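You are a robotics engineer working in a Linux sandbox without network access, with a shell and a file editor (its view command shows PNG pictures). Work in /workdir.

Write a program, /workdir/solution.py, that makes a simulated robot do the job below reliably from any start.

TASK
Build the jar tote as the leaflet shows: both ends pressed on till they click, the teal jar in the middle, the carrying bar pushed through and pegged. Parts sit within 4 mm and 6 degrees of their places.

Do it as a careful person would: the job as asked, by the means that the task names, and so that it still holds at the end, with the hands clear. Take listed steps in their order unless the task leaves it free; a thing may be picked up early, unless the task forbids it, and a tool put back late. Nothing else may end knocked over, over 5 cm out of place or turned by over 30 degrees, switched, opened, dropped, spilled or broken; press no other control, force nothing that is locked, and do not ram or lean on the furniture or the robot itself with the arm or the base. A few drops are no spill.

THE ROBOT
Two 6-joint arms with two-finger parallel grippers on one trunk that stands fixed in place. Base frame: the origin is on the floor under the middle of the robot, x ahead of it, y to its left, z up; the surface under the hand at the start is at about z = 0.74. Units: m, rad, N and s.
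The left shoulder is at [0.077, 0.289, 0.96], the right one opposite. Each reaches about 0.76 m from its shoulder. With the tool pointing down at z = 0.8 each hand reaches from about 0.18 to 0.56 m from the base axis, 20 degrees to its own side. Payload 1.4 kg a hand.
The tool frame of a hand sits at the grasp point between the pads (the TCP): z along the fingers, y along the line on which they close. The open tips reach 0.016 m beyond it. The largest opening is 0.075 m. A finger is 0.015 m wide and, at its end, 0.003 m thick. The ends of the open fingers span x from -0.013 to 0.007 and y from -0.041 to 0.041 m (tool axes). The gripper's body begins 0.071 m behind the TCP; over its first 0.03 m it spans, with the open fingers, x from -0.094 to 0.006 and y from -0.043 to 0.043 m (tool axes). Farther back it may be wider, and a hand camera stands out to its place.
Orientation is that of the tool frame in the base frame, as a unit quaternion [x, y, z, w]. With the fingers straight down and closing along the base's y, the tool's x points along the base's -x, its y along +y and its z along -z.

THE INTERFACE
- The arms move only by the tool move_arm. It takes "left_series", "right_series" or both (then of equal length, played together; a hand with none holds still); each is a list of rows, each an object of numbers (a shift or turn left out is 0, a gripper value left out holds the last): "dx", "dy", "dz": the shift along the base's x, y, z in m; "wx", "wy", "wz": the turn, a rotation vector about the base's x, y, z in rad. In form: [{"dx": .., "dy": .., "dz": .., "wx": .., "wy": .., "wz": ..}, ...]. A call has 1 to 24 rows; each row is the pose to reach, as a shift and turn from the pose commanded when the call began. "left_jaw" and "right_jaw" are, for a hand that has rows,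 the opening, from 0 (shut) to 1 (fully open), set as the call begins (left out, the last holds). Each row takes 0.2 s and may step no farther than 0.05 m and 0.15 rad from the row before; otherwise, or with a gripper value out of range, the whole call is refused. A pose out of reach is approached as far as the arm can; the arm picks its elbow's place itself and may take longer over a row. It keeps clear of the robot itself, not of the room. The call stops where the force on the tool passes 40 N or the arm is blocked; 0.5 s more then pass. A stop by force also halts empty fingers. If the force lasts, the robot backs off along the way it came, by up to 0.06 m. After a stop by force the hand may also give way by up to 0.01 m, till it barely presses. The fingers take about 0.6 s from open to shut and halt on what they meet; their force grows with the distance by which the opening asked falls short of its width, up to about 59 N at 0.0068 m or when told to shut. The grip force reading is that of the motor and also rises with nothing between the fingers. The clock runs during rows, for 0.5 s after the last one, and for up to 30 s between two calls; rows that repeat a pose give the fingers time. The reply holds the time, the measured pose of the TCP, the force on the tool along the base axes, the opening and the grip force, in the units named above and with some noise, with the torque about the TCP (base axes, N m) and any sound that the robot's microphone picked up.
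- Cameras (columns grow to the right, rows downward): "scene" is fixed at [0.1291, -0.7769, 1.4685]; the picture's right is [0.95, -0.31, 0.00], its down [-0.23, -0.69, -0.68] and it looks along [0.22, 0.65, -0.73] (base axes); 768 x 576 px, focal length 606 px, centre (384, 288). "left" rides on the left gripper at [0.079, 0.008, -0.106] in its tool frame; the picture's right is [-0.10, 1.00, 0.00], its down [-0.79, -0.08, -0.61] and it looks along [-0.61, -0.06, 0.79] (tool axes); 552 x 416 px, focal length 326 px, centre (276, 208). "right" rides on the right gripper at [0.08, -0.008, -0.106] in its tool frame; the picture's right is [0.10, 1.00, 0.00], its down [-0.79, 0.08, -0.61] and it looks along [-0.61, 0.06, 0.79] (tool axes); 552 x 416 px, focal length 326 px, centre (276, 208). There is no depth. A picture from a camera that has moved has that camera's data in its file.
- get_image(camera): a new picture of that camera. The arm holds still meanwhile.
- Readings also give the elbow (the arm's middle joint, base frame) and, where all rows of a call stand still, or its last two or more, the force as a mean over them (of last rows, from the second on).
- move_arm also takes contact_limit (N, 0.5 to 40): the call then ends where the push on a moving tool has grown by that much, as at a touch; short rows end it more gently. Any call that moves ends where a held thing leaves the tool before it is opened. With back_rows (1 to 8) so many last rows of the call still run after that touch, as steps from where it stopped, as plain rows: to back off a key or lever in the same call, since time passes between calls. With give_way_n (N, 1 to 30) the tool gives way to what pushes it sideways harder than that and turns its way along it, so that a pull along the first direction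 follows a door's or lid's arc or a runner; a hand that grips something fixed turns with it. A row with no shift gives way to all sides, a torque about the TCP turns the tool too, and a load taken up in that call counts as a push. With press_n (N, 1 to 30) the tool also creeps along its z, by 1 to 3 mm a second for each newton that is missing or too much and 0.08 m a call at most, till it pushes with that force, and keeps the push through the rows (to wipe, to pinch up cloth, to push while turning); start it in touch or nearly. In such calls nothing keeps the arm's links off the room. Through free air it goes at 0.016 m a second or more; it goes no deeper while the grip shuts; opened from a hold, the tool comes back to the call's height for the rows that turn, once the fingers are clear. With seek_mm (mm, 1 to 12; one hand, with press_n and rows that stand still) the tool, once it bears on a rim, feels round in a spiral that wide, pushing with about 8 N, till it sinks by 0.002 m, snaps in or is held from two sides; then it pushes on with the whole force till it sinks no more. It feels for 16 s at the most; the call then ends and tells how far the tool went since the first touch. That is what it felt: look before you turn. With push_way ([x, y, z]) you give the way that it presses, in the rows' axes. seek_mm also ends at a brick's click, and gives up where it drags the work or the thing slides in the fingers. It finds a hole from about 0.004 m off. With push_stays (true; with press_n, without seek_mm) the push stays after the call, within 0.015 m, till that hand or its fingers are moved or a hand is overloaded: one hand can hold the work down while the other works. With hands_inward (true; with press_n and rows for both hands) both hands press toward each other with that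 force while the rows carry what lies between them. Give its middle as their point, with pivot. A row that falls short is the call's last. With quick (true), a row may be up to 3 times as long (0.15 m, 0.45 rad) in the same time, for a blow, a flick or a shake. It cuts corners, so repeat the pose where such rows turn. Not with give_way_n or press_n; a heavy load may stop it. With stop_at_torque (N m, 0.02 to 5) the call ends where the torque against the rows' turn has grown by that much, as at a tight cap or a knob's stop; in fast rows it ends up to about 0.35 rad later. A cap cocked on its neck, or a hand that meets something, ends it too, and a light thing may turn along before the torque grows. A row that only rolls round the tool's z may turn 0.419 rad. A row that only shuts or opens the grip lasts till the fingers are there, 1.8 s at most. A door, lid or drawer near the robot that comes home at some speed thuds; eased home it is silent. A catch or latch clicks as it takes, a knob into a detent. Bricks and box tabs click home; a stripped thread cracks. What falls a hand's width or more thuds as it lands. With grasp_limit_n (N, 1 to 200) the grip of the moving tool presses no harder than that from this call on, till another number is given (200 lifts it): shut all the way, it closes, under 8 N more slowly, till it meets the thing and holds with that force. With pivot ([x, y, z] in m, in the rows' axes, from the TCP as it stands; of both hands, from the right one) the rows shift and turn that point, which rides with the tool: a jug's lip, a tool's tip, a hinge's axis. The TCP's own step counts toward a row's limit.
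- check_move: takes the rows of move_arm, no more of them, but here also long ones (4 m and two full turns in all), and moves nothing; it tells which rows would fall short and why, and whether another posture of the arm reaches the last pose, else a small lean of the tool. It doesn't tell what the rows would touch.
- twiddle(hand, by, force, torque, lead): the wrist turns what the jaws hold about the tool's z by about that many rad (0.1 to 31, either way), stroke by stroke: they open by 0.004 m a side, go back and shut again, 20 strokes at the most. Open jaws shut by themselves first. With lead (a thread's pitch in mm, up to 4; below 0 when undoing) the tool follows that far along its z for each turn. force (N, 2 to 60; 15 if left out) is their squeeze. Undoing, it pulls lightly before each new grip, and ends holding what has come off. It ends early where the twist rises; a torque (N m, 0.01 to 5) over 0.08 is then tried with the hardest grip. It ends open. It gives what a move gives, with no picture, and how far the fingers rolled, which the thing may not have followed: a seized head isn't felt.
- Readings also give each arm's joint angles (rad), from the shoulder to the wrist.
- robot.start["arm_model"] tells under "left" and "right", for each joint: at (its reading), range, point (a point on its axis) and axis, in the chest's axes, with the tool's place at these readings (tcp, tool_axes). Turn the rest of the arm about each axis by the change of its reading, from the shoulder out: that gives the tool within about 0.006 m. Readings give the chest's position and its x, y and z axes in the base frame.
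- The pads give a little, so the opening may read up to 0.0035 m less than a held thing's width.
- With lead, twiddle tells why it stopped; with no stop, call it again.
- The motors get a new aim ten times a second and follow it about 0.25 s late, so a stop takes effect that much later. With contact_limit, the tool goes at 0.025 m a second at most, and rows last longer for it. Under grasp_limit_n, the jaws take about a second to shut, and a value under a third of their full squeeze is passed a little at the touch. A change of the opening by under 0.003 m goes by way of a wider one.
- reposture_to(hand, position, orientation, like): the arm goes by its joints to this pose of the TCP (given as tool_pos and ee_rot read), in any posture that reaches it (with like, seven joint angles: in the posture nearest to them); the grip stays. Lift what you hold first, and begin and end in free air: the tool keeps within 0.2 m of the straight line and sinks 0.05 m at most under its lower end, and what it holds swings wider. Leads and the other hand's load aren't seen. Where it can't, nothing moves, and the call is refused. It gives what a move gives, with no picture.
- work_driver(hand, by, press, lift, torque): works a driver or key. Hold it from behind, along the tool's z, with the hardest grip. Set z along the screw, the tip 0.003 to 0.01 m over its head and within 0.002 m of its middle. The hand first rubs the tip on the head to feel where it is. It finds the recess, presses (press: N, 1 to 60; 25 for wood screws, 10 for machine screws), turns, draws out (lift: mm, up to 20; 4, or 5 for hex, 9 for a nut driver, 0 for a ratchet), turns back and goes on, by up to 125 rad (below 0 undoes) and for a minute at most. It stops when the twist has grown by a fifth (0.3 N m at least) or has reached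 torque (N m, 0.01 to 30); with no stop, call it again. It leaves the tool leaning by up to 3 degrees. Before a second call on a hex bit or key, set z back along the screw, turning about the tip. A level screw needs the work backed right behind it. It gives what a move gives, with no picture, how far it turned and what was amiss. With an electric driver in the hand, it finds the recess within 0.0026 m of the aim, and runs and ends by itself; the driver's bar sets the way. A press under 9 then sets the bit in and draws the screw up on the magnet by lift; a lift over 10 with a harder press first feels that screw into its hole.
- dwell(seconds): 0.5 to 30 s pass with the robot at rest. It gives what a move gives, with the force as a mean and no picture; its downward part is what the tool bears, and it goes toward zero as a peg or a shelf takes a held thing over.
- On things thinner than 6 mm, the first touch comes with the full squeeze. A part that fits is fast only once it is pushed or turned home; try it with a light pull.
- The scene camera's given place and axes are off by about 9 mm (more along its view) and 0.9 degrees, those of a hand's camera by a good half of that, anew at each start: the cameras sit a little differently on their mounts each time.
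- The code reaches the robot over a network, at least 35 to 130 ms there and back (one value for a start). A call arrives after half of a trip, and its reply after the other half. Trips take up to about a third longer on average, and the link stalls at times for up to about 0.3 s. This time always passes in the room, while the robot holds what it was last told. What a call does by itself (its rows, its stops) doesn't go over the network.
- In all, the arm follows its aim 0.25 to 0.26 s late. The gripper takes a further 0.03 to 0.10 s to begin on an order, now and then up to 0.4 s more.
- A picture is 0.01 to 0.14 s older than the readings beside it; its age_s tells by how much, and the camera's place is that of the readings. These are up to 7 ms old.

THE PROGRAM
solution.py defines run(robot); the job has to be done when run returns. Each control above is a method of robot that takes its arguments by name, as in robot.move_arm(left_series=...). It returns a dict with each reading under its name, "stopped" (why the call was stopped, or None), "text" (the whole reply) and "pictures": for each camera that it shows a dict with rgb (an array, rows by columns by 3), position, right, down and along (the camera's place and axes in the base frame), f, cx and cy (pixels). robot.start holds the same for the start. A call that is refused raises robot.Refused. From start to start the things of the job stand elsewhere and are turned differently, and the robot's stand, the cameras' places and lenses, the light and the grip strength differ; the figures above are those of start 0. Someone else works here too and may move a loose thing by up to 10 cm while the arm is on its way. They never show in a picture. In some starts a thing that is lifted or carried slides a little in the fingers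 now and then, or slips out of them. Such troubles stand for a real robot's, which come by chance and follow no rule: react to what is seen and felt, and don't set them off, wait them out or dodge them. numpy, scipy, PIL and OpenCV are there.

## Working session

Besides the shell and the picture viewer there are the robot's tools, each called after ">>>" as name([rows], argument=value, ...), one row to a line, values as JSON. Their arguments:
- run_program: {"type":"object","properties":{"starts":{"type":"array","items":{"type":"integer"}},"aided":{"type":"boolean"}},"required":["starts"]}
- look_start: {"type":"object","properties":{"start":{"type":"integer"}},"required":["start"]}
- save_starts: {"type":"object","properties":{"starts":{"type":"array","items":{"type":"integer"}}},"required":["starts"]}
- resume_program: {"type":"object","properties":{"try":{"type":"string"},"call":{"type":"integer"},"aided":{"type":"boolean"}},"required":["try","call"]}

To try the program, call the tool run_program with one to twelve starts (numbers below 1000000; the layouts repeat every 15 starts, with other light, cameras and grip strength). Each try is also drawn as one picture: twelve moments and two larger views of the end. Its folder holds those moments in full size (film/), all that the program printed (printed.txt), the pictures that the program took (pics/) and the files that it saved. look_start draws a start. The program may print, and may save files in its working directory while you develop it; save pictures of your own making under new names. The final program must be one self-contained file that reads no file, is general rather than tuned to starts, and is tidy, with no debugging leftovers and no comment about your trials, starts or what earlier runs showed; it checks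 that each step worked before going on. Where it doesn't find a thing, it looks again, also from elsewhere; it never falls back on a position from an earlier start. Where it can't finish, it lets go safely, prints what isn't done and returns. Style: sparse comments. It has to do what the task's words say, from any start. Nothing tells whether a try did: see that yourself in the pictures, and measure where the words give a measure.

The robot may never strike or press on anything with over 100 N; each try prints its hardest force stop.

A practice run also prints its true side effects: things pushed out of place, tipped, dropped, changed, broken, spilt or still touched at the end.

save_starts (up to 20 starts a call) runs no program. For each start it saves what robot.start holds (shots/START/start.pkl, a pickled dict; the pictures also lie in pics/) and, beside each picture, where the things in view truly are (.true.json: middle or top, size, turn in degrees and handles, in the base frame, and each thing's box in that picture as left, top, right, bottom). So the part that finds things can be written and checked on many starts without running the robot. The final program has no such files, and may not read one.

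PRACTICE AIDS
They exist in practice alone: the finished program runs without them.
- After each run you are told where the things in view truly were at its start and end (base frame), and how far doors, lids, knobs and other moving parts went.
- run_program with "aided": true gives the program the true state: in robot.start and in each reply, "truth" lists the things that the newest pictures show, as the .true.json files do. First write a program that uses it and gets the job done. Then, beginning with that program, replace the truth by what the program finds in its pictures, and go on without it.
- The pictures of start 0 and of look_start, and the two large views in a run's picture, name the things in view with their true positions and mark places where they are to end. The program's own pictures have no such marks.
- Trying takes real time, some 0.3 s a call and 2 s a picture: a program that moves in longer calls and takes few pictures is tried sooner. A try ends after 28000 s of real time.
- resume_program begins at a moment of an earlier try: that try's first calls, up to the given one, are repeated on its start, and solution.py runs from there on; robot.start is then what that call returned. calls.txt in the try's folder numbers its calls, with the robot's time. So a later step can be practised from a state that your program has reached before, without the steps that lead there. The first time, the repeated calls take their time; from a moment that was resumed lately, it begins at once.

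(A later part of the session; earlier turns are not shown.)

>>> run_program(starts=[1,2,3,4,5,6,7,8], aided=true)

```text
start 1: the program ran to its end; ended at 976 s after 483 calls; force stops 0; side effects: none; picture: runs/023_start1/film.png
truly, at the start (base frame, m): tote floor middle [0.439, -0.076, 0.751], turned -82.0 degrees; turned peg middle [0.328, -0.275, 0.766], turned 73.0 degrees; turned peg middle [0.282, -0.466, 0.766], turned -100.0 degrees; side slat middle [0.576, -0.059, 0.754], turned -89.0 degrees; side slat middle [0.62, -0.039, 0.754], turned -92.0 degrees; side slat middle [0.294, 0.154, 0.754], turned 87.0 degrees; side slat middle [0.353, 0.271, 0.754], turned 94.0 degrees; painted jar middle [0.592, -0.336, 0.77], turned 25.0 degrees; painted jar middle [0.329, -0.33, 0.77], turned 2.0 degrees; painted jar middle [0.484, -0.337, 0.77], turned 36.0 degrees; carrying bar middle [0.463, -0.24, 0.748], turned 1.0 degrees; tote end middle [0.517, 0.255, 0.833], turned -53.0 degrees; tote end middle [0.559, 0.199, 0.833], turned -53.0 degrees; peg block middle [0.345, -0.405, 0.754], turned -90.0 degrees; small pink t-shirt middle [0.422, -0.606, 0.766]; slotted stand middle [0.538, 0.227, 0.758], turned -53.0 degrees
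truly, at the end (base frame, m): tote floor middle [0.439, -0.073, 0.751], turned -82.0 degrees; turned peg middle [0.328, -0.275, 0.766], turned 73.0 degrees; turned peg middle [0.282, -0.466, 0.766], turned -100.0 degrees; side slat middle [0.481, -0.066, 0.78], turned -82.0 degrees; side slat middle [0.396, -0.079, 0.808], turned -82.0 degrees; side slat middle [0.396, -0.078, 0.78], turned 98.0 degrees; side slat middle [0.481, -0.067, 0.808], turned 98.0 degrees; painted jar middle [0.449, -0.14, 0.782], turned 14.0 degrees; painted jar middle [0.438, -0.073, 0.782], turned 19.0 degrees; painted jar middle [0.429, -0.005, 0.782], turned 162.0 degrees; carrying bar middle [0.303, -0.03, 0.748], turned 91.0 degrees; tote end middle [0.454, -0.187, 0.838], turned -82.0 degrees; tote end middle [0.423, 0.041, 0.838], turned -82.0 degrees; peg block middle [0.345, -0.405, 0.754], turned -90.0 degrees; small pink t-shirt middle [0.422, -0.606, 0.766]; slotted stand middle [0.536, 0.229, 0.758], turned -53.0 degrees
 [[1.7, -1.0, 0.3]] tilt [ 0.2 -0.3 -0.1] sd 0.99 [np.float64(-0.1), np.float64(-0.0)] F [ 2.9 -1.1  0.5]
[453 t902 c120] watch 125 [0.52 0.55 0.58 0.58]
[456 t909 c121] look left flo-*0.71/0.0/262 end-*0.77/0.0/196 end?* bar+*0.78/0.5/27
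[456 t909 c121]    view [[1.5, -0.5, -0.2]] tilt [ 0.3 -0.2 -0. ] sd 0.88 [np.float64(-0.1), np.float64(-0.0)] F [ 2.9 -1.1  0.5]
[456 t909 c121]    high [[1.5, -0.5, -0.2]] tilt [ 0.3 -0.2 -0. ] sd 0.88 [np.float64(-0.1), np.float64(-0.0)] F [ 2.9 -1.1  0.5]
[457 t911 c121]    near [[-1.0, 0.7, -0.5]] tilt [ 0.3 -0.2  0. ] sd 0.92 [np.float64(-0.1), np.float64(-0.0)] F [ 1.9 -1.3  0. ]
[459 t914 c121]    near [[-0.8, 1.9, -0.7]] tilt [ 0.1 -0.   0.2] sd 0.94 [np.float64(-0.1), np.float64(-0.0)] F [ 2.4 -1.1  1. ]
[461 t917 c121]    near [[-0.2, -0.9, -0.1]] tilt [-0.2  0.1 -0. ] sd 0.98 [np.float64(-0.1), np.float64(-0.0)] F [ 7.8 -1.7  0.5]
[462 t917 c122] look left flo-*0.70/0.0/267 end-*0.79/0.0/198 end?* bar-*0.76/0.1/26
[462 t917 c122]    seen [[-0.2, -0.9, -0.1]] tilt [-0.2  0.1 -0. ] sd 0.98 [np.float64(-0.1), np.float64(-0.0)] F [ 7.8 -1.7  0.5]
[463 t920 c122]    in [[0.3, 0.3, 0.2]] tilt [-0.   0.1  0.1] sd 1.01 [np.float64(-0.1), np.float64(-0.0)] F [ 3.2 -1.3 -0.8]
[464 t920 c123] look left flo-*0.71/0.0/270 end-*0.77/0.0/174 end?* bar-*0.62/0.1/28
[464 t920 c123]    seen [[0.3, 0.3, 0.2]] tilt [-0.   0.1  0.1] sd 1.53 [np.float64(-0.1), np.float64(-0.0)] F [ 3.2 -1.3 -0.8]
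[466 t923 c123] look right flo?* end?* end?* bar+*1.02/0.8/143
[467 t923 c124] look left flo-*0.71/0.0/268 end-*0.78/0.0/195 end?* bar+*0.78/0.5/29
[467 t923 c125] watch 109 [0.86 0.9  0.9  0.93]
[469 t930 c127] look left flo-*0.67/0.0/821 end-*0.76/0.0/172 end?* bar-*0.76/0.0/86
[469 t930 c127]    view [[-1.1, 0.6, -1.3]] tilt [0.2 0.3 0.2] sd 2.07 [np.float64(-0.1), np.float64(-0.0)] F [-4.1  2.  -1.1]
[469 t930 c128] watch 117 [0.93 0.95 0.95 0.96]
[471 t935 c129] look left flo-*0.66/0.0/282 end-*0.76/0.0/112 end?* bar-*0.57/0.0/52
[471 t935 c129]    view [[-1.1, 0.6, -1.3]] tilt [0.2 0.3 0.2] sd 2.07 [np.float64(-0.1), np.float64(-0.0)] F [-4.1  2.  -1.1]
[471 t935 c130] watch 126 [0.89 0.89 0.95 0.95]
[473 t940 c131] look left flo-*0.74/0.0/399 end-*0.75/0.0/100 end?* bar-*0.75/0.0/73
[473 t940 c131]    view [[-1.1, 0.6, -1.3]] tilt [0.2 0.3 0.2] sd 2.07 [np.float64(-0.1), np.float64(-0.0)] F [-4.1  2.  -1.1]
[473 t940 c131] TROUBLE the bar is not where it was
[483 t976 c132] UNDONE ["bar's first end", 'peg', 'peg'] troubles 5 MB 158

start 2: the program ran to its end; ended at 599 s after 262 calls; force stops 0; side effects: none; picture: runs/023_start2/film.png
truly, at the start (base frame, m): tote floor middle [0.411, -0.065, 0.751], turned -98.0 degrees; turned peg middle [0.264, -0.322, 0.766], turned 137.0 degrees; turned peg middle [0.299, -0.486, 0.766], turned 41.0 degrees; side slat middle [0.526, -0.049, 0.754], turned -81.0 degrees; side slat middle [0.597, -0.046, 0.754], turned -86.0 degrees; side slat middle [0.279, 0.177, 0.754], turned -92.0 degrees; side slat middle [0.421, 0.22, 0.754], turned -83.0 degrees; painted jar middle [0.506, -0.341, 0.77], turned 32.0 degrees; painted jar middle [0.321, -0.298, 0.77], turned 6.0 degrees; painted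 jar middle [0.421, -0.304, 0.77], turned -2.0 degrees; carrying bar middle [0.464, -0.24, 0.748], turned 0.0 degrees; tote end middle [0.53, 0.246, 0.833], turned -72.0 degrees; tote end middle [0.552, 0.179, 0.833], turned -72.0 degrees; peg block middle [0.345, -0.405, 0.754], turned -90.0 degrees; slotted stand middle [0.541, 0.213, 0.758], turned -72.0 degrees; small pink t-shirt middle [0.422, -0.606, 0.766]
truly, at the end (base frame, m): tote floor middle [0.411, -0.065, 0.751], turned -98.0 degrees; turned peg middle [0.264, -0.322, 0.766], turned 137.0 degrees; turned peg middle [0.299, -0.486, 0.766], turned 41.0 degrees; side slat middle [0.526, -0.049, 0.754], turned -81.0 degrees; side slat middle [0.597, -0.046, 0.754], turned -86.0 degrees; side slat middle [0.279, 0.177, 0.754], turned -92.0 degrees; side slat middle [0.421, 0.22, 0.754], turned -83.0 degrees; painted jar middle [0.506, -0.341, 0.77], turned 32.0 degrees; painted jar middle [0.321, -0.298, 0.77], turned 6.0 degrees; painted jar middle [0.421, -0.304, 0.77], turned -2.0 degrees; carrying bar middle [0.464, -0.24, 0.748], turned 0.0 degrees; tote end middle [0.53, 0.246, 0.833], turned -72.0 degrees; tote end middle [0.551, 0.179, 0.833], turned -72.0 degrees; peg block middle [0.345, -0.405, 0.754], turned -90.0 degrees; small pink t-shirt middle [0.422, -0.606, 0.766]; slotted stand middle [0.541, 0.213, 0.758], turned -72.0 degrees
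nd-0.72/0.0/67
[195 t445 c112] look right flo+0.92/0.6/259 sla+*0.86/0.8/107 bar?*
[198 t449 c115] plan end 2.626 left [  0.   0. 163.] [ 0.   -0.77 -0.64] tip 0
[202 t462 c116] look left end-*0.66/0.0/110 end-0.48/0.0/106
[202 t462 c116] TROUBLE the end is not where it was
[202 t462 c116] == checkpoint 3
[202 t462 c116] lost end [0.55 0.18 0.83]
[209 t476 c119] look left flo?0.74/0.1/55 sla-*0.75/0.0/167 bar?* sta-0.56/0.0/258 end-0.69/0.0/62 sla?* sla-*0.74/0.0/187
[211 t482 c121] look left flo-0.69/0.1/269 sla-*0.75/0.0/101 bar-*0.72/0.0/44 sta-0.52/0.0/127 sla-*0.73/0.0/105 sla-*0.77/0.0/168
[213 t486 c122] look left jar-0.72/0.0/49 jar-0.67/0.0/31 sla-*0.78/0.0/128
[221 t504 c126] look right flo+1.00/0.7/255 sla+*0.99/0.8/104 sla+*0.87/0.8/155 sla-*0.40/0.6/85 bar?*
[241 t548 c138] look left bar?*
[243 t551 c138] look left bar?*
[247 t560 c138] look right jar+0.99/0.7/38 bar+*1.03/0.9/119 jar+0.96/0.9/47
[249 t566 c141] look right bar+*1.04/0.9/75 jar+0.99/0.9/54 flo+0.92/0.7/296 sla+*0.77/0.8/140
[251 t570 c143] look right jar+0.98/0.8/93 blo+0.90/0.4/17 tea+0.90/0.8/100 peg+0.95/0.6/39 bar+*1.03/0.9/138 flo+0.85/0.6/200 sla+*0.97/0.9/35 sla?* sla?*
[252 t570 c144] look scene peg+0.99/0.7/57 jar+0.99/0.9/88 blo+1.00/0.8/115 tea+1.01/0.9/90 peg+0.99/0.7/45 bar+*0.90/0.7/107 jar+0.96/0.9/91 flo+0.99/0.7/239 sla+*0.72/0.7/99 sta+0.98/0.9/141 end+0.91/0.9/102 end+0.89/0.8/61 sla+*0.99/0.9/95 sla+*0.94/0.8/63
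[254 t577 c146]    wide slat 0.71 106 -> 0.78 105 [ 2.2  1.9  2.2  0.3  0.8 -1. ]
[254 t577 c146] look right peg+0.85/0.6/32 jar+0.99/0.8/47 blo+0.89/0.7/93 tea+0.95/0.9/77 peg+0.87/0.8/30 bar+*0.78/0.6/57 jar+0.98/0.9/28 flo+0.87/0.6/356 sla+*0.78/0.9/105 sta+0.89/0.9/53 sla+*0.95/0.9/74 sla+*1.02/0.7/17
[256 t581 c147] look right peg+0.86/0.6/36 jar+0.98/0.9/76 blo+0.96/0.6/85 tea+0.85/0.7/59 bar+*0.85/0.9/128 jar+1.00/0.9/58 flo+0.86/0.6/403 sla+*0.81/0.9/139 sla+*0.94/0.9/125 sla?*
[258 t584 c148]    wide slat 0.60 85 -> 0.77 83 [ 3.1 -1.5 -3.8 -0.1  0.5 -0.3]
[258 t584 c148] look right jar+1.01/0.9/53 bar+*1.00/0.8/102 jar+1.02/0.9/77 flo+0.90/0.8/87 sla+*0.77/0.9/83 sla+*0.95/0.9/95 sla?*
[258 t584 c149] plan end 1.449 left [  0.   0. 146.] [ 0.77  0.   -0.64] tip 0
[261 t594 c149] look left end?*0.74/0.0/85 end-0.59/0.0/104
[261 t594 c149] TROUBLE the end is not where it was
[262 t599 c149] UNDONE ['end', 'end', 'lower slat', 'lower slat', 'upper slat', 'upper slat', 'jar', 'teal jar', 'jar', "bar's first end", 'peg', 'peg'] troubles 5 MB 156

start 3: the program ran to its end; ended at 938 s after 492 calls; force stops 0; side effects: none; picture: runs/023_start3/film.png
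truly, at the start (base frame, m): tote floor middle [0.454, -0.069, 0.751], turned -87.0 degrees; turned peg middle [0.329, -0.458, 0.766], turned 49.0 degrees; turned peg middle [0.348, -0.393, 0.772], turned 9.0 degrees; side slat middle [0.555, -0.078, 0.754], turned -86.0 degrees; side slat middle [0.599, -0.042, 0.754], turned -87.0 degrees; side slat middle [0.326, 0.135, 0.754], turned 102.0 degrees; side slat middle [0.532, 0.343, 0.754], turned -14.0 degrees; painted jar middle [0.561, -0.305, 0.77], turned 49.0 degrees; painted jar middle [0.331, -0.308, 0.77], turned -32.0 degrees; painted jar middle [0.445, -0.321, 0.77], turned 31.0 degrees; carrying bar middle [0.418, -0.243, 0.748], turned 1.0 degrees; tote end middle [0.555, 0.226, 0.833], turned -107.0 degrees; tote end middle [0.534, 0.16, 0.833], turned -107.0 degrees; peg block middle [0.322, -0.397, 0.754], turned -81.0 degrees; slotted stand middle [0.545, 0.193, 0.758], turned -107.0 degrees; leaflet middle [0.741, -0.157, 0.873], turned -87.0 degrees
truly, at the end (base frame, m): tote floor middle [0.447, -0.067, 0.751], turned -85.0 degrees; turned peg middle [0.435, 0.063, 0.91], turned 123.0 degrees; turned peg middle [0.458, -0.198, 0.91], turned -174.0 degrees; side slat middle [0.49, -0.064, 0.78], turned -85.0 degrees; side slat middle [0.491, -0.064, 0.808], turned -85.0 degrees; side slat middle [0.404, -0.07, 0.78], turned 95.0 degrees; side slat middle [0.404, -0.072, 0.808], turned -85.0 degrees; painted jar middle [0.453, -0.135, 0.782], turned 39.0 degrees; painted jar middle [0.447, -0.067, 0.782], turned -31.0 degrees; painted jar middle [0.441, 0.0, 0.782], turned -175.0 degrees; carrying bar middle [0.447, -0.068, 0.897], turned 95.0 degrees; tote end middle [0.437, 0.047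, 0.838], turned -85.0 degrees; tote end middle [0.457, -0.182, 0.838], turned -85.0 degrees; peg block middle [0.322, -0.397, 0.754], turned -81.0 degrees; small pink t-shirt middle [0.422, -0.606, 0.766]; slotted stand middle [0.542, 0.187, 0.758], turned -107.0 degrees
ckpoint 12
[450 t841 c95] plan peg 2.281 right [ 0.  0. 45.] [ 0.64  0.   -0.77] tip 0
[454 t852 c95] look right blo+0.95/0.7/133 peg+*0.96/0.5/48
[454 t852 c95] confirm [ 2.2 -0.6 -0.9  0.3  0.3  0. ]
[456 t855 c96] look right blo+0.86/0.7/188 peg+*0.94/0.5/49
[456 t855 c96] confirm [-0.  -1.1  0.   0.5 -0.1  0.1]
[458 t858 c96] at grasp [ 0.8  0.5  0.4 -0.  -0.1  0.1]
[459 t860 c96] width 0.0125
[461 t864 c96] look right blo+1.00/0.8/143 peg+*0.89/0.4/67
[461 t864 c96] hold [ 0.5  0.3  1.5 -0.2  0.8  0.1]
[465 t875 c96] look right flo+0.82/0.6/398 bar+*0.98/0.8/84 peg+*0.95/0.6/70
[465 t875 c96]    hover [[-2.3, -1.1, 1.0]] tilt [1.6 0.3 0.3] sd 0.67  F [ 1.9 -1.3  1.3]
[467 t877 c97] look right flo+0.80/0.6/406 bar+*0.99/0.9/67 peg+*0.97/0.7/70
[467 t877 c97]    high [[0.6, 1.1, 1.5]] tilt [0.3 0.  0.2] sd 0.58  F [ 3.1 -1.   1.1]
[468 t880 c97]    near [[-1.3, -0.0, 1.5]] tilt [ 0.  0. -0.] sd 0.73  F [2.  0.3 0.6]
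[470 t883 c97]    near [[0.2, -0.5, -0.5]] tilt [-0.1 -0.1  0.1] sd 0.77  F [-0.1 -0.2  0.7]
[471 t883 c97] look right flo+0.78/0.7/413 bar+*0.97/0.8/63 peg+*0.98/0.7/71
[471 t883 c97]    seen [[0.7, 0.3, 0.3]] tilt [0.3 0.  0.1] sd 0.53  F [-0.1 -0.2  0.7]
[473 t891 c97]    in [[0.7, -2.7, 0.4]] tilt [-0.4 -0.1 -0. ] sd 0.72  F [-4.7 -0.2 -1. ]
[474 t891 c98] look right flo+0.81/0.7/422 bar+*0.94/0.8/60 peg+*0.95/0.7/58
[474 t891 c98]    seen [[3.4, -1.5, 0.9]] tilt [ 0.3 -0.2 -0.2] sd 0.65  F [-4.7 -0.2 -1. ]
[475 t894 c98]    in [[1.1, -1.4, -0.1]] tilt [-0.2  0.1  0.2] sd 0.83  F [ 2.1 -1.   0.8]
[476 t894 c98] look right flo+0.84/0.7/431 bar+*0.98/0.8/46 peg+*0.89/0.6/39
[476 t894 c98]    seen [[1.8, -0.7, 0.5]] tilt [0.  0.3 0.1] sd 0.75  F [ 2.1 -1.   0.8]
[480 t900 c98] look right flo+0.81/0.6/395 bar+*1.01/0.9/68 peg+*0.97/0.8/55
[480 t900 c98] left [-3.3  0.  -1.   0.3  0.8 -0. ] 0 True
[480 t900 c98] == checkpoint 13
[482 t908 c100] watch 233 [0.71 0.83 0.83 0.85]
[487 t924 c101] watch 275 [0.62 0.78 0.8  0.8 ]
[490 t931 c102]    wide peg 0.45 30 -> 0.99 30 [ 0.6 -0.8  3.9 -0.6  0.8  0.9]
[490 t931 c102] final [-0.9 -0.2  0.   0.5 -0.   0. ] [-0.2  0.1 -1.4  0.8 -0.1 -0.1] [ 0.9 -0.6 -0.1  0.  -0.1  0. ] [ 0.2 -0.5 -0.1 -0.1 -0.1  0. ] [ 0.   0.2 -0.1 -0.  -0.1 -0.1] [ 0.1 -0.1 -0.  -0.1  0.  -0. ] [ 0.  -0.1 -0.1 -0.1  0.1 -0. ] [-0.  -0.1  0.   0.3 -0.  -0. ] [-0.5  2.6 -2.8  1.   1.7  0. ] [-1.9 -0.  -0.6  0.3  1.3 -0. ] [ 0.5  0.2 -0.  -0.3 -0.  -0. ] [-0.2 -0.6 -0.1 -0.6 -0.  -0. ]
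[492 t938 c102] UNDONE [] troubles 1 MB 155

start 4: the program ran to its end; ended at 410 s after 201 calls; force stops 0; side effects: none; picture: runs/023_start4/film.png
truly, at the start (base frame, m): tote floor middle [0.384, 0.016, 0.751], turned -128.0 degrees; turned peg middle [0.266, -0.309, 0.766], turned 137.0 degrees; turned peg middle [0.273, -0.195, 0.766], turned 57.0 degrees; side slat middle [0.551, 0.039, 0.754], turned -83.0 degrees; side slat middle [0.596, 0.052, 0.754], turned -90.0 degrees; side slat middle [0.301, 0.316, 0.754], turned -82.0 degrees; side slat middle [0.417, 0.303, 0.754], turned -93.0 degrees; painted jar middle [0.51, -0.255, 0.77], turned -29.0 degrees; painted jar middle [0.327, -0.214, 0.77], turned -10.0 degrees; painted jar middle [0.406, -0.233, 0.77], turned -2.0 degrees; carrying bar middle [0.45, -0.146, 0.748], turned -1.0 degrees; tote end middle [0.521, 0.389, 0.833], turned -92.0 degrees; tote end middle [0.519, 0.319, 0.833], turned -92.0 degrees; peg block middle [0.345, -0.305, 0.754], turned -90.0 degrees; slotted stand middle [0.52, 0.354, 0.758], turned -92.0 degrees
truly, at the end (base frame, m): tote floor middle [0.384, 0.016, 0.751], turned -128.0 degrees; turned peg middle [0.273, -0.195, 0.766], turned 57.0 degrees; side slat middle [0.417, -0.01, 0.808], turned -128.0 degrees; side slat middle [0.351, 0.043, 0.78], turned 52.0 degrees; side slat middle [0.418, -0.01, 0.78], turned -128.0 degrees; side slat middle [0.33, 0.151, 0.746], turned -101.0 degrees; painted jar middle [0.51, -0.255, 0.77], turned -29.0 degrees; painted jar middle [0.327, -0.214, 0.77], turned -10.0 degrees; painted jar middle [0.406, -0.233, 0.77], turned -2.0 degrees; carrying bar middle [0.45, -0.146, 0.748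], turned -1.0 degrees; tote end middle [0.455, 0.107, 0.838], turned -128.0 degrees; tote end middle [0.313, -0.074, 0.838], turned -128.0 degrees; small pink t-shirt middle [0.422, -0.506, 0.766]; peg block middle [0.345, -0.305, 0.754], turned -90.0 degrees; slotted stand middle [0.52, 0.354, 0.758], turned -92.0 degrees
 -0.   1.2  0.1  0.3 -0.1]
[184 t375 c51] look right flo+*0.97/0.5/398 bar+0.97/1.0/64 sla+*1.00/0.8/163
[184 t375 c51]    hover [[0.2, -0.1, 0.2], [0.0, -1.9, -2.7]] tilt [ 0.4 -0.8  0.5] sd 0.44  F [ 3.2  2.9 -0.1]
[186 t377 c52] look right flo+*0.95/0.5/410 bar+0.97/1.0/62 sla+*0.98/0.8/163
[186 t377 c52]    high [[0.5, -1.2, 0.3], [0.4, -0.9, -1.0]] tilt [-0.3 -0.3 -0.1] sd 0.38  F [-0.5  1.  -0.4]
[187 t380 c52]    near [[-0.1, -0.4, 1.5], [-0.2, -0.6, -0.6]] tilt [-0.2 -0.6  0.1] sd 0.66  F [-0.4  0.4  0.5]
[188 t380 c52] look right flo+*0.96/0.5/398 bar+0.96/1.0/61 sla+*0.99/0.7/162
[188 t380 c52]    seen [[-1.0, -0.5, 2.0], [-1.1, -0.4, 0.0]] tilt [-0.3 -0.5 -0. ] sd 0.35  F [-0.4  0.4  0.5]
[189 t384 c52]    in [[0.5, 0.4, 1.5], [0.4, 1.1, 0.1]] tilt [ 0.1 -0.4 -0.2] sd 0.81  F [0.3 0.7 1.7]
[190 t384 c53] look right flo+*0.92/0.5/351 bar+0.97/1.0/63 sla+*0.98/0.7/142
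[190 t384 c53]    seen [[-0.6, 0.0, 1.6], [-0.7, 1.3, 0.4]] tilt [ 0.1 -0.3 -0.3] sd 0.34  F [0.3 0.7 1.7]
[192 t392 c53]    in [[-0.3, -0.2, -1.8], [-0.3, -0.4, -1.9]] tilt [-0. -0.  0.] sd 0.92  F [-2.9 -2.   0.1]
[193 t392 c54] look right flo+*0.92/0.5/372 bar+0.98/1.0/87 sla+*0.99/0.7/126
[193 t392 c54]    seen [[-1.0, -0.6, -1.5], [-1.0, -0.5, -1.6]] tilt [-0.1 -0.  -0. ] sd 0.34  F [-2.9 -2.   0.1]
[194 t396 c54]    in [[1.1, 0.1, 1.0], [1.1, 0.1, 0.2]] tilt [ 0.1 -0.2  0. ] sd 0.68  F [-0.9  0.   2.2]
[195 t396 c54] look right flo+*0.88/0.5/345 bar+0.98/0.9/84 sla+*0.98/0.7/81
[195 t396 c54]    seen [[-0.0, -0.6, 0.8], [-0.0, -0.7, 0.5]] tilt [ 0.1 -0.1  0. ] sd 0.33  F [-0.9  0.   2.2]
[199 t402 c55] look right flo+*0.95/0.5/501 bar+1.00/1.0/87 sla+*0.99/0.9/100
[199 t402 c55] left [-0.  -0.4  0.   0.1 -0.  -0.1] 0 True
[199 t402 c55] == checkpoint 5
[199 t402 c55] plan upper slat inf left [-90.   0.  14.] [ 0.64  0.   -0.77] tip 0
[199 t402 c55] TROUBLE no hand can bring the slat
[199 t402 c55] == checkpoint 6
[199 t402 c56] plan upper slat inf left [-90.   0.  14.] [ 0.64  0.   -0.77] tip 0
[199 t402 c56] TROUBLE no hand can bring the slat
[199 t402 c56] == checkpoint 7
[199 t402 c56] plan upper slat inf left [-90.   0.  14.] [ 0.64  0.   -0.77] tip 0
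[199 t402 c56] TROUBLE no hand can bring the slat
[199 t402 c56] == checkpoint 8
[199 t402 c57] plan upper slat inf left [-90.   0.  14.] [ 0.64  0.   -0.77] tip 0
[199 t402 c57] TROUBLE no hand can bring the slat
[201 t410 c57] UNDONE ['upper slat', 'jar', 'teal jar', 'jar', "bar's first end", 'peg', 'peg'] troubles 5 MB 149

start 5: the program ran to its end; ended at 1506 s after 754 calls; force stops 0; side effects: none; picture: runs/023_start5/film.png
truly, at the start (base frame, m): tote floor middle [0.443, 0.0, 0.751], turned 85.0 degrees; turned peg middle [0.26, -0.102, 0.766], turned -31.0 degrees; turned peg middle [0.326, -0.102, 0.766], turned -88.0 degrees; side slat middle [0.547, -0.019, 0.754], turned -91.0 degrees; side slat middle [0.593, 0.04, 0.754], turned -86.0 degrees; side slat middle [0.32, 0.291, 0.754], turned -90.0 degrees; side slat middle [0.354, 0.331, 0.754], turned 92.0 degrees; painted jar middle [0.517, -0.261, 0.77], turned 152.0 degrees; painted jar middle [0.317, -0.278, 0.77], turned 114.0 degrees; painted jar middle [0.43, -0.247, 0.77], turned -84.0 degrees; carrying bar middle [0.477, -0.174, 0.748], turned -2.0 degrees; tote end middle [0.503, 0.318, 0.833], turned -102.0 degrees; tote end middle [0.488, 0.25, 0.833], turned -102.0 degrees; slotted stand middle [0.496, 0.284, 0.758], turned -102.0 degrees; peg block middle [0.345, -0.355, 0.754], turned -90.0 degrees; leaflet middle [0.743, 0.004, 0.873], turned -92.0 degrees
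truly, at the end (base frame, m): tote floor middle [0.443, 0.001, 0.751], turned 85.0 degrees; turned peg middle [0.26, -0.102, 0.766], turned -31.0 degrees; side slat middle [0.4, 0.005, 0.808], turned -95.0 degrees; side slat middle [0.486, -0.003, 0.808], turned -95.0 degrees; side slat middle [0.4, 0.004, 0.78], turned 85.0 degrees; side slat middle [0.486, -0.003, 0.78], turned -95.0 degrees; painted jar middle [0.437, -0.067, 0.782], turned 148.0 degrees; painted jar middle [0.443, 0.001, 0.782], turned 164.0 degrees; painted jar middle [0.449, 0.068, 0.782], turned 26.0 degrees; tote end middle [0.453, 0.115, 0.838], turned -95.0 degrees; peg block middle [0.345, -0.355, 0.754], turned -90.0 degrees; slotted stand middle [0.496, 0.284, 0.758], turned -102.0 degrees; small pink t-shirt middle [0.422, -0.556, 0.766]
look right flo+0.94/0.6/36 sla?* sla?* sla?* sla?* blo+0.89/0.8/93
[710 t1417 c203] look right flo+0.95/0.8/276 sla+*0.83/0.9/34 sla+*0.89/0.8/21 sla+*1.03/0.8/30 sla?* blo+0.76/0.9/80 peg+0.87/0.6/40
[712 t1421 c203] look right sla?* sla?* sla?* sla?* blo+1.05/0.9/24
[715 t1429 c204] look left flo-0.74/0.0/329 sla-*0.76/0.0/54 sla?*0.70/0.0/39 sla-*0.75/0.0/51 sla?* blo-0.78/0.0/52 peg-0.78/0.0/26 peg-0.78/0.0/25
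[717 t1432 c205] look left flo-0.74/0.0/475 sla-*0.75/0.0/91 sla-*0.76/0.0/65 sla-*0.67/0.0/71 sla?*0.79/0.0/21 blo-0.74/0.0/76 peg-0.75/0.0/34
[719 t1436 c206] look left flo-0.74/0.0/155 sla?*0.72/0.0/31 sla?* sla?*0.76/0.0/26 sla?*
[721 t1440 c206] look left flo-0.76/0.0/255 sla?* sla?* sla?* sla?* peg-0.75/0.0/37 peg-0.77/0.0/33
[723 t1443 c207] look left sla?* sla?* sla?* sla?*
[725 t1447 c207] look left flo-0.74/0.0/463 sla?* sla?* sla?* sla?*
[729 t1456 c207] look right flo+0.91/0.7/319 sla+*0.84/0.8/46 sla+*0.52/0.6/29 sla+*1.01/0.7/48 sla?* peg+0.90/0.6/34
[731 t1460 c209] look right flo+0.92/0.6/409 sla+*0.96/0.9/76 sla+*0.90/0.7/57 sla+*1.01/0.8/55 sla+*0.90/0.4/18
[733 t1464 c209] look right flo+0.95/0.7/251 sla+*0.90/0.8/36 sla+*1.03/0.8/20 sla+*1.00/0.7/32 sla?* peg+0.91/0.6/29 peg+0.86/0.6/29
[734 t1464 c210] look scene flo+0.97/0.8/392 sla+*0.96/0.9/53 sla+*0.88/0.8/40 sla+*1.03/0.8/44 sla?* blo+1.00/0.9/81 peg+0.98/0.7/31 peg+0.99/0.6/32
[736 t1469 c210] look right flo+0.92/0.7/299 sla+*0.84/0.8/41 sla+*0.91/0.8/26 sla+*1.03/0.8/40 sla?* blo+0.99/0.8/83 peg+0.82/0.6/39 peg+0.90/0.6/34
[738 t1472 c210] look right sla?* sla?* sla?* sla?* blo+1.03/1.0/68
[740 t1476 c211] look right flo+0.99/0.9/109 sla?* sla?* sla?* sla?*
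[743 t1483 c212] look left flo-0.75/0.0/347 sla-*0.69/0.0/62 sla?*0.78/0.0/33 sla-*0.71/0.0/53 sla?* blo-0.78/0.0/23 peg-0.77/0.0/27
[745 t1487 c213] look left flo-0.75/0.0/415 sla-*0.75/0.0/87 sla-*0.73/0.0/71 sla-*0.77/0.0/57 sla?*0.76/0.0/19 blo-0.78/0.0/58 peg-0.78/0.0/30 peg-0.75/0.0/30
[747 t1491 c213] look left flo+0.79/0.5/16 sla?* sla?* sla?*0.80/0.0/15 sla?* blo-0.65/0.0/29 peg-0.76/0.0/27
[749 t1496 c214] look left flo-0.76/0.0/277 sla?*0.77/0.0/49 sla?*0.75/0.0/34 sla?*0.75/0.0/48 sla?*
[751 t1499 c215] look left flo-0.74/0.0/318 sla-*0.75/0.0/71 sla-*0.70/0.0/75 sla?*0.78/0.0/51 sla?*
[753 t1503 c216] look left flo-0.74/0.0/300 sla?*0.77/0.0/42 sla?*0.74/0.0/34 sla?*0.74/0.0/33 sla?*
[753 t1503 c216] TROUBLE no bar was in sight
[754 t1506 c216] UNDONE ["bar's first end", 'peg', 'peg'] troubles 5 MB 166

start 6: the program ran to its end; ended at 1202 s after 591 calls; force stops 0; side effects: none; picture: runs/023_start6/film.png
truly, at the start (base frame, m): tote floor middle [0.411, -0.039, 0.751], turned -88.0 degrees; turned peg middle [0.303, -0.434, 0.772], turned -88.0 degrees; turned peg middle [0.276, -0.116, 0.766], turned -175.0 degrees; side slat middle [0.515, -0.064, 0.754], turned -88.0 degrees; side slat middle [0.585, -0.037, 0.754], turned -94.0 degrees; side slat middle [0.292, 0.061, 0.754], turned -82.0 degrees; side slat middle [0.431, 0.275, 0.754], turned 103.0 degrees; painted jar middle [0.524, -0.344, 0.77], turned 28.0 degrees; painted jar middle [0.297, -0.328, 0.77], turned 0.0 degrees; painted jar middle [0.388, -0.311, 0.77], turned 3.0 degrees; carrying bar middle [0.436, -0.241, 0.748], turned 1.0 degrees; tote end middle [0.579, 0.259, 0.833], turned -102.0 degrees; tote end middle [0.564, 0.19, 0.833], turned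 -102.0 degrees; peg block middle [0.321, -0.41, 0.754], turned -103.0 degrees; slotted stand middle [0.572, 0.225, 0.758], turned -102.0 degrees
truly, at the end (base frame, m): tote floor middle [0.41, -0.04, 0.751], turned -88.0 degrees; turned peg middle [0.303, -0.434, 0.772], turned -88.0 degrees; turned peg middle [0.276, -0.116, 0.766], turned -175.0 degrees; side slat middle [0.453, -0.039, 0.78], turned -88.0 degrees; side slat middle [0.367, -0.041, 0.78], turned -88.0 degrees; side slat middle [0.367, -0.042, 0.808], turned -88.0 degrees; painted jar middle [0.411, -0.109, 0.782], turned -152.0 degrees; carrying bar middle [0.257, 0.062, 0.748], turned 61.0 degrees; tote end middle [0.406, 0.075, 0.838], turned -88.0 degrees; tote end middle [0.415, -0.155, 0.838], turned -88.0 degrees; peg block middle [0.321, -0.41, 0.754], turned -103.0 degrees; small pink t-shirt middle [0.422, -0.606, 0.766]; slotted stand middle [0.572, 0.225, 0.758], turned -102.0 degrees
] at grasp [ 0.5  0.2 -0.2  0.1 -0.2 -0.1]
[521 t1014 c128] width 0.015
[523 t1016 c128] look right flo+0.96/0.8/210 bar+*1.00/0.7/135
[523 t1016 c128] hold [ 0.5  0.  -0.2 -0.   0.2  0.1]
[527 t1030 c130] look right flo?* end?* end?* bar+*1.02/0.7/136
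[527 t1030 c130]    hover [[-2.9, -1.6, -1.8]] tilt [ 0.   0.5 -0.3] sd 2.10 [np.float64(-0.6), np.float64(-0.1)] F [ 1.1  1.2 -1.1]
[529 t1031 c130] look right flo?* end?* end?* bar+*1.02/0.7/136
[529 t1031 c131] watch 99 [0.6  0.6  0.61 0.63]
[532 t1041 c132] look left flo-*0.69/0.0/457 end-*0.73/0.0/156 end?*0.67/0.0/88 bar-*0.49/0.5/18
[532 t1041 c132]    view [[-2.0, -1.7, 0.2]] tilt [0.  0.1 0.1] sd 2.03 [np.float64(-0.6), np.float64(-0.1)] F [ 1.2 -0.9 -0.7]
[532 t1041 c133] watch 118 [0.67 0.69 0.69 0.72]
[536 t1055 c135] look left flo-*0.71/0.0/483 end-*0.73/0.0/171 end?* bar-*0.67/0.1/47
[536 t1055 c135]    view [[-2.0, -1.7, 0.2]] tilt [0.  0.1 0.1] sd 2.03 [np.float64(-0.6), np.float64(-0.1)] F [ 1.2 -0.9 -0.7]
[536 t1055 c136] watch 117 [0.62 0.65 0.72 0.74]
[538 t1062 c137] look left flo-*0.69/0.0/165 end-*0.73/0.0/172 end?* bar-*0.48/0.5/27
[538 t1062 c137]    view [[-2.0, -1.7, 0.2]] tilt [0.  0.1 0.1] sd 2.03 [np.float64(-0.6), np.float64(-0.1)] F [ 1.2 -0.9 -0.7]
[538 t1062 c137] TROUBLE the bar is not where it was
[538 t1062 c137] == checkpoint 13
[538 t1062 c137] lost floor [ 0.41 -0.04  0.75]
[568 t1123 c142] look right flo?* end?* end?* bar+*1.02/0.7/136
[568 t1123 c142]    hover [[-1.2, 1.4, -0.8]] tilt [0.2 0.4 0.4] sd 50.96 [np.float64(-0.6), np.float64(-0.1)] F [-2.5  0.  -0.6]
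[570 t1125 c142] look right flo?* end?* end?* bar+*1.02/0.7/136
[570 t1125 c143] watch 118 [1.6  1.7  1.74 1.82]
[573 t1133 c143] look left flo?* end?* end?* bar-*0.70/0.0/38
[573 t1133 c143]    view [[-1.1, -0.2, 1.1]] tilt [ 0.2  0.1 -0.1] sd 49.31 [np.float64(-0.6), np.float64(-0.1)] F [ 1.6 -1.  -0.1]
[573 t1133 c144] watch 105 [1.39 1.51 1.52 1.71]
[575 t1137 c145] look left flo?* end?* end?* bar-*0.58/0.0/64
[575 t1137 c145]    view [[-1.1, -0.2, 1.1]] tilt [ 0.2  0.1 -0.1] sd 49.31 [np.float64(-0.6), np.float64(-0.1)] F [ 1.6 -1.  -0.1]
[575 t1137 c146] watch 104 [0.91 1.19 1.39 1.53]
[580 t1155 c148] look left flo?* end?* end?* bar-*0.67/0.0/47
[580 t1155 c148]    view [[-1.1, -0.2, 1.1]] tilt [ 0.2  0.1 -0.1] sd 49.31 [np.float64(-0.6), np.float64(-0.1)] F [ 1.6 -1.  -0.1]
[580 t1155 c148] TROUBLE the bar is not where it was
[591 t1202 c157] UNDONE ["bar's first end", 'peg', 'peg'] troubles 5 MB 157

start 7: the program ran to its end; ended at 899 s after 418 calls; force stops 0; side effects: none; picture: runs/023_start7/film.png
truly, at the start (base frame, m): tote floor middle [0.368, 0.015, 0.751], turned -88.0 degrees; turned peg middle [0.39, -0.306, 0.766], turned 72.0 degrees; turned peg middle [0.213, -0.256, 0.766], turned 147.0 degrees; side slat middle [0.591, -0.016, 0.754], turned -82.0 degrees; side slat middle [0.527, 0.064, 0.754], turned -83.0 degrees; side slat middle [0.246, 0.156, 0.754], turned -94.0 degrees; side slat middle [0.305, 0.392, 0.754], turned 98.0 degrees; painted jar middle [0.535, -0.219, 0.77], turned 97.0 degrees; painted jar middle [0.28, -0.214, 0.77], turned -10.0 degrees; painted jar middle [0.444, -0.239, 0.77], turned -130.0 degrees; carrying bar middle [0.398, -0.147, 0.748], turned 0.0 degrees; tote end middle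 [0.427, 0.333, 0.833], turned -79.0 degrees; tote end middle [0.441, 0.264, 0.833], turned -79.0 degrees; slotted stand middle [0.434, 0.299, 0.758], turned -79.0 degrees; peg block middle [0.295, -0.305, 0.754], turned -90.0 degrees
truly, at the end (base frame, m): turned peg middle [0.213, -0.256, 0.766], turned 147.0 degrees; side slat middle [0.591, -0.016, 0.754], turned -82.0 degrees; side slat middle [0.528, 0.065, 0.754], turned -83.0 degrees; side slat middle [0.476, 0.056, 0.746], turned -87.0 degrees; tote end middle [0.364, 0.13, 0.838], turned 92.0 degrees; tote end middle [0.373, -0.1, 0.838], turned -88.0 degrees; small pink t-shirt middle [0.372, -0.506, 0.766]; slotted stand middle [0.434, 0.299, 0.758], turned -79.0 degrees
sla-*0.43/0.0/85
[370 t786 c110] look left flo-0.77/0.0/300 sla?* bar?*
[372 t789 c111] look left sla?* bar?*
[374 t792 c111] look left sla?* bar?*0.79/0.0/50 jar-0.73/0.0/56
[378 t802 c112] look right flo+0.99/0.6/444 sla+*1.02/0.9/124 bar+*1.00/0.9/155 jar+0.98/0.8/81 blo+1.02/0.8/38 tea+0.94/0.7/63 peg+0.93/0.6/34
[380 t807 c114] look right flo+0.99/0.7/429 sla+*1.01/0.8/78 bar+*1.04/0.9/52 jar+0.99/0.9/83
[382 t812 c116] look right flo+0.97/0.6/143 sla+*1.01/0.7/40 bar+*1.03/0.9/144 jar+0.93/0.9/85 blo+1.02/0.7/74 tea+0.94/0.8/96 peg+0.89/0.5/32 jar+0.98/0.9/67 sla?* sla+*1.00/0.8/14
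[383 t812 c116]    wide slat 0.54 132 -> 0.69 130 [-11.1  -6.6   6.8   0.    0.8   0.8]
[383 t812 c117] look scene flo+0.96/0.7/389 sla+*0.96/0.9/82 bar+*0.96/0.7/167 jar+0.99/0.9/83 blo+0.98/0.7/106 tea+0.90/0.8/86 peg+0.93/0.6/34 peg+0.95/0.7/34 jar+0.98/0.9/79 sla-*0.46/0.6/122 sla+*0.69/0.8/130
[385 t819 c118]    wide slat 0.62 61 -> 0.88 67 [-6.9  6.7  6.   0.   0.6 -0.7]
[398 t848 c123] look left flo-0.75/0.0/338 sla?* blo?0.79/0.0/18 tea-0.74/0.1/48 peg-0.77/0.0/28 sla?* sla?*0.70/0.0/15 sla?*0.79/0.0/24
[400 t851 c124] look left flo-0.76/0.0/472 sla?* jar-0.73/0.0/52 sla-*0.67/0.0/64 sla-*0.76/0.0/97 sla-*0.70/0.0/85
[402 t854 c124] look left sla?*
[406 t864 c124] look right flo+0.99/0.6/521 sla+*1.02/0.9/127 jar+0.98/0.8/76 blo+1.00/0.7/53 peg+0.96/0.6/36 jar+1.00/0.9/65
[408 t868 c126] look right flo+1.00/0.7/487 sla+*0.98/0.8/77 jar+0.97/0.8/94 jar+1.00/0.9/78 bar+*1.03/0.9/86
[410 t874 c128] look right flo+0.97/0.6/164 sla+*1.01/0.9/37 jar+0.98/0.9/94 blo+1.04/0.9/29 peg+0.98/0.7/42 jar+0.98/0.9/65 bar+*0.97/0.6/164 sla+*0.85/1.0/64 sla+*0.66/0.6/29
[411 t874 c130]    wide slat 0.51 132 -> 0.69 129 [-10.6  -6.2   6.4   0.    0.6   0.6]
[411 t874 c130] look scene flo+0.97/0.6/241 sla+*1.02/0.8/46 jar+1.00/0.9/83 blo+0.99/0.7/106 peg+0.90/0.6/34 peg+0.96/0.7/34 jar+0.98/0.9/79 bar+*0.94/0.7/167 sla+*0.69/0.8/129 sla-*0.48/0.6/122 tea+0.94/0.8/85
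[413 t882 c131]    wide slat 0.52 110 -> 0.91 109 [-8.3  7.7  5.6  0.1  0.   0. ]
[417 t890 c135] plan lower slat inf left [-90.   0.  14.] [ 0.64  0.   -0.77] tip 0
[417 t890 c135] TROUBLE no hand can bring the slat
[417 t890 c135] == checkpoint 7
[417 t890 c138] plan lower slat inf left [-90.   0.  14.] [ 0.64  0.   -0.77] tip 0
[417 t890 c138] TROUBLE no hand can bring the slat
[418 t899 c138] UNDONE ['lower slat', 'upper slat', 'upper slat', 'jar', 'teal jar', 'jar', "bar's first end", 'peg', 'peg'] troubles 5 MB 166

start 8: the program ran to its end; ended at 1026 s after 516 calls; force stops 0; side effects: none; picture: runs/023_start8/film.png
truly, at the start (base frame, m): tote floor middle [0.434, -0.069, 0.751], turned -87.0 degrees; turned peg middle [0.262, -0.386, 0.766], turned 23.0 degrees; turned peg middle [0.313, -0.175, 0.766], turned 57.0 degrees; side slat middle [0.542, -0.076, 0.754], turned 90.0 degrees; side slat middle [0.605, -0.067, 0.754], turned -87.0 degrees; side slat middle [0.276, 0.215, 0.754], turned -89.0 degrees; side slat middle [0.5, 0.33, 0.754], turned -177.0 degrees; painted jar middle [0.508, -0.329, 0.77], turned 102.0 degrees; painted jar middle [0.285, -0.311, 0.77], turned -35.0 degrees; painted jar middle [0.37, -0.313, 0.77], turned -27.0 degrees; carrying bar middle [0.45, -0.245, 0.748], turned 0.0 degrees; tote end middle [0.531, 0.201, 0.833], turned -106.0 degrees; tote end middle [0.512, 0.134, 0.833], turned -106.0 degrees; slotted stand middle [0.521, 0.168, 0.758], turned -106.0 degrees; peg block middle [0.345, -0.405, 0.754], turned -90.0 degrees
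truly, at the end (base frame, m): tote floor middle [0.494, -0.036, 0.755], turned -114.0 degrees; turned peg middle [0.547, 0.078, 0.918], turned 174.0 degrees; turned peg middle [0.438, -0.162, 0.91], turned -80.0 degrees; side slat middle [0.532, -0.056, 0.812], turned 66.0 degrees; side slat middle [0.454, -0.021, 0.812], turned -114.0 degrees; side slat middle [0.533, -0.055, 0.784], turned -114.0 degrees; side slat middle [0.454, -0.02, 0.784], turned 66.0 degrees; painted jar middle [0.523, 0.024, 0.788], turned -155.0 degrees; painted jar middle [0.492, -0.037, 0.786], turned -63.0 degrees; painted jar middle [0.466, -0.099, 0.784], turned 144.0 degrees; carrying bar middle [0.492, -0.041, 0.901], turned -115.0 degrees; tote end middle [0.54, 0.066, 0.845], turned -115.0 degrees; tote end middle [0.445, -0.143, 0.838], turned -115.0 degrees; peg block middle [0.345, -0.405, 0.754], turned -90.0 degrees; small pink t-shirt middle [0.422, -0.606, 0.766]; slotted stand middle [0.52, 0.165, 0.758], turned -106.0 degrees
1.2, 4.2]] tilt [ 0.3 -0.1 -0.7] sd 0.45  F [0.9 0.2 1.9]
[485 t960 c119] look right flo+0.91/0.7/207 bar+*0.96/0.7/50 peg+*0.94/0.5/76
[485 t960 c119]    high [[0.2, 1.0, 1.2]] tilt [ 0.6 -0.5 -0.3] sd 0.41  F [1.3 0.4 1.5]
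[486 t963 c119]    near [[0.3, 1.3, -0.1]] tilt [0.5 0.  0.1] sd 0.54  F [0.6 0.3 1.9]
[488 t966 c119]    near [[-0.2, 0.2, 1.1]] tilt [ 0.   0.1 -0. ] sd 0.66  F [ 1.2 -0.5  1.1]
[489 t966 c119] look right flo+0.91/0.7/203 bar+*0.95/0.6/64 peg+*0.92/0.5/77
[489 t966 c119]    seen [[-1.1, 0.3, 1.8]] tilt [ 0.2 -0.1 -0.1] sd 0.38  F [ 1.2 -0.5  1.1]
[491 t969 c119]    near [[-0.7, 0.3, 0.3]] tilt [0.1 0.1 0.2] sd 0.57  F [-0.6 -0.6  0.8]
[492 t969 c119] look right flo+0.88/0.7/221 bar+*0.94/0.6/65 peg+*0.92/0.5/77
[492 t969 c119]    seen [[-1.9, 0.2, 1.5]] tilt [0.1 0.1 0.1] sd 0.36  F [-0.6 -0.6  0.8]
[494 t973 c119]    near [[-0.3, 0.3, 0.3]] tilt [ 0.1  0.2 -0.3] sd 0.53  F [-0.3  0.3  1.9]
[495 t973 c120] look right flo+0.89/0.7/198 bar+*0.96/0.7/61 peg+*0.94/0.5/77
[495 t973 c120]    seen [[-0.6, 1.2, 1.1]] tilt [ 0.   0.2 -0.6] sd 0.35  F [-0.3  0.3  1.9]
[497 t980 c120]    in [[-0.6, 0.7, -0.3]] tilt [ 0.2  0.2 -0.1] sd 0.52  F [ 0.7  0.8 -0.1]
[498 t980 c120] look right flo+0.87/0.6/208 bar+*0.92/0.7/61 peg+*0.95/0.5/62
[498 t980 c120]    seen [[-3.1, 0.1, 0.8]] tilt [ 0.4  0.3 -0.2] sd 0.61  F [ 0.7  0.8 -0.1]
[499 t983 c120]    in [[-1.8, -1.7, 0.5]] tilt [-0.1  0.2  0.1] sd 0.73  F [-0.4  0.2  1.6]
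[500 t983 c120] look right flo+0.92/0.7/214 bar+*0.92/0.5/58 peg+*0.89/0.4/42
[500 t983 c120]    seen [[-2.4, 0.2, 1.6]] tilt [ 0.   0.1 -0.4] sd 0.72  F [-0.4  0.2  1.6]
[504 t989 c121] look right flo+0.91/0.7/224 bar+*0.97/0.8/59 peg+*0.96/0.8/55
[504 t989 c121] left [-0.4  1.1 -1.1 -0.  -0.4 -0. ] 0 True
[504 t989 c121] == checkpoint 14
[506 t996 c122] watch 301 [0.75 0.81 0.85 0.87]
[509 t1004 c123]    wide peg 0.27 99 -> 0.94 99 [-1.9  0.3  1.6 -0.2 -0.5  1.1]
[511 t1012 c124] watch 280 [0.67 0.68 0.74 0.81]
[514 t1019 c125]    wide bar 0.79 243 -> 0.89 241 [ 0.1 -0.5  0.2 -0.3 -0.  -0.1]
[514 t1019 c125] final [-0.4  0.   0.   0.3 -0.   0.1] [ 0.5  0.9 -0.7 -0.2  0.2 -0. ] [ 1.7  0.4 -0.1 -0.1 -0.2  0. ] [ 0.5  0.1  0.1 -0.   0.2 -0.1] [ 0.3  0.  -0.  -0.1  0.2  0. ] [ 0.3  0.1  0.  -0.   0.   0. ] [ 0.3  0.2  0.1  0.   0.  -0. ] [-0.3 -1.4 -0.1 -0.1 -0.  -0. ] [-0.4 -0.1 -0.  -0.  -0.2  0. ] [0.5 0.1 0.  0.3 0.  0. ] [ 2.8  1.1  1.5 -0.1  0.1 -0. ] [-0.2  1.3 -1.3 -0.1  1.  -0. ]
[516 t1026 c125] UNDONE [] troubles 1 MB 162
```

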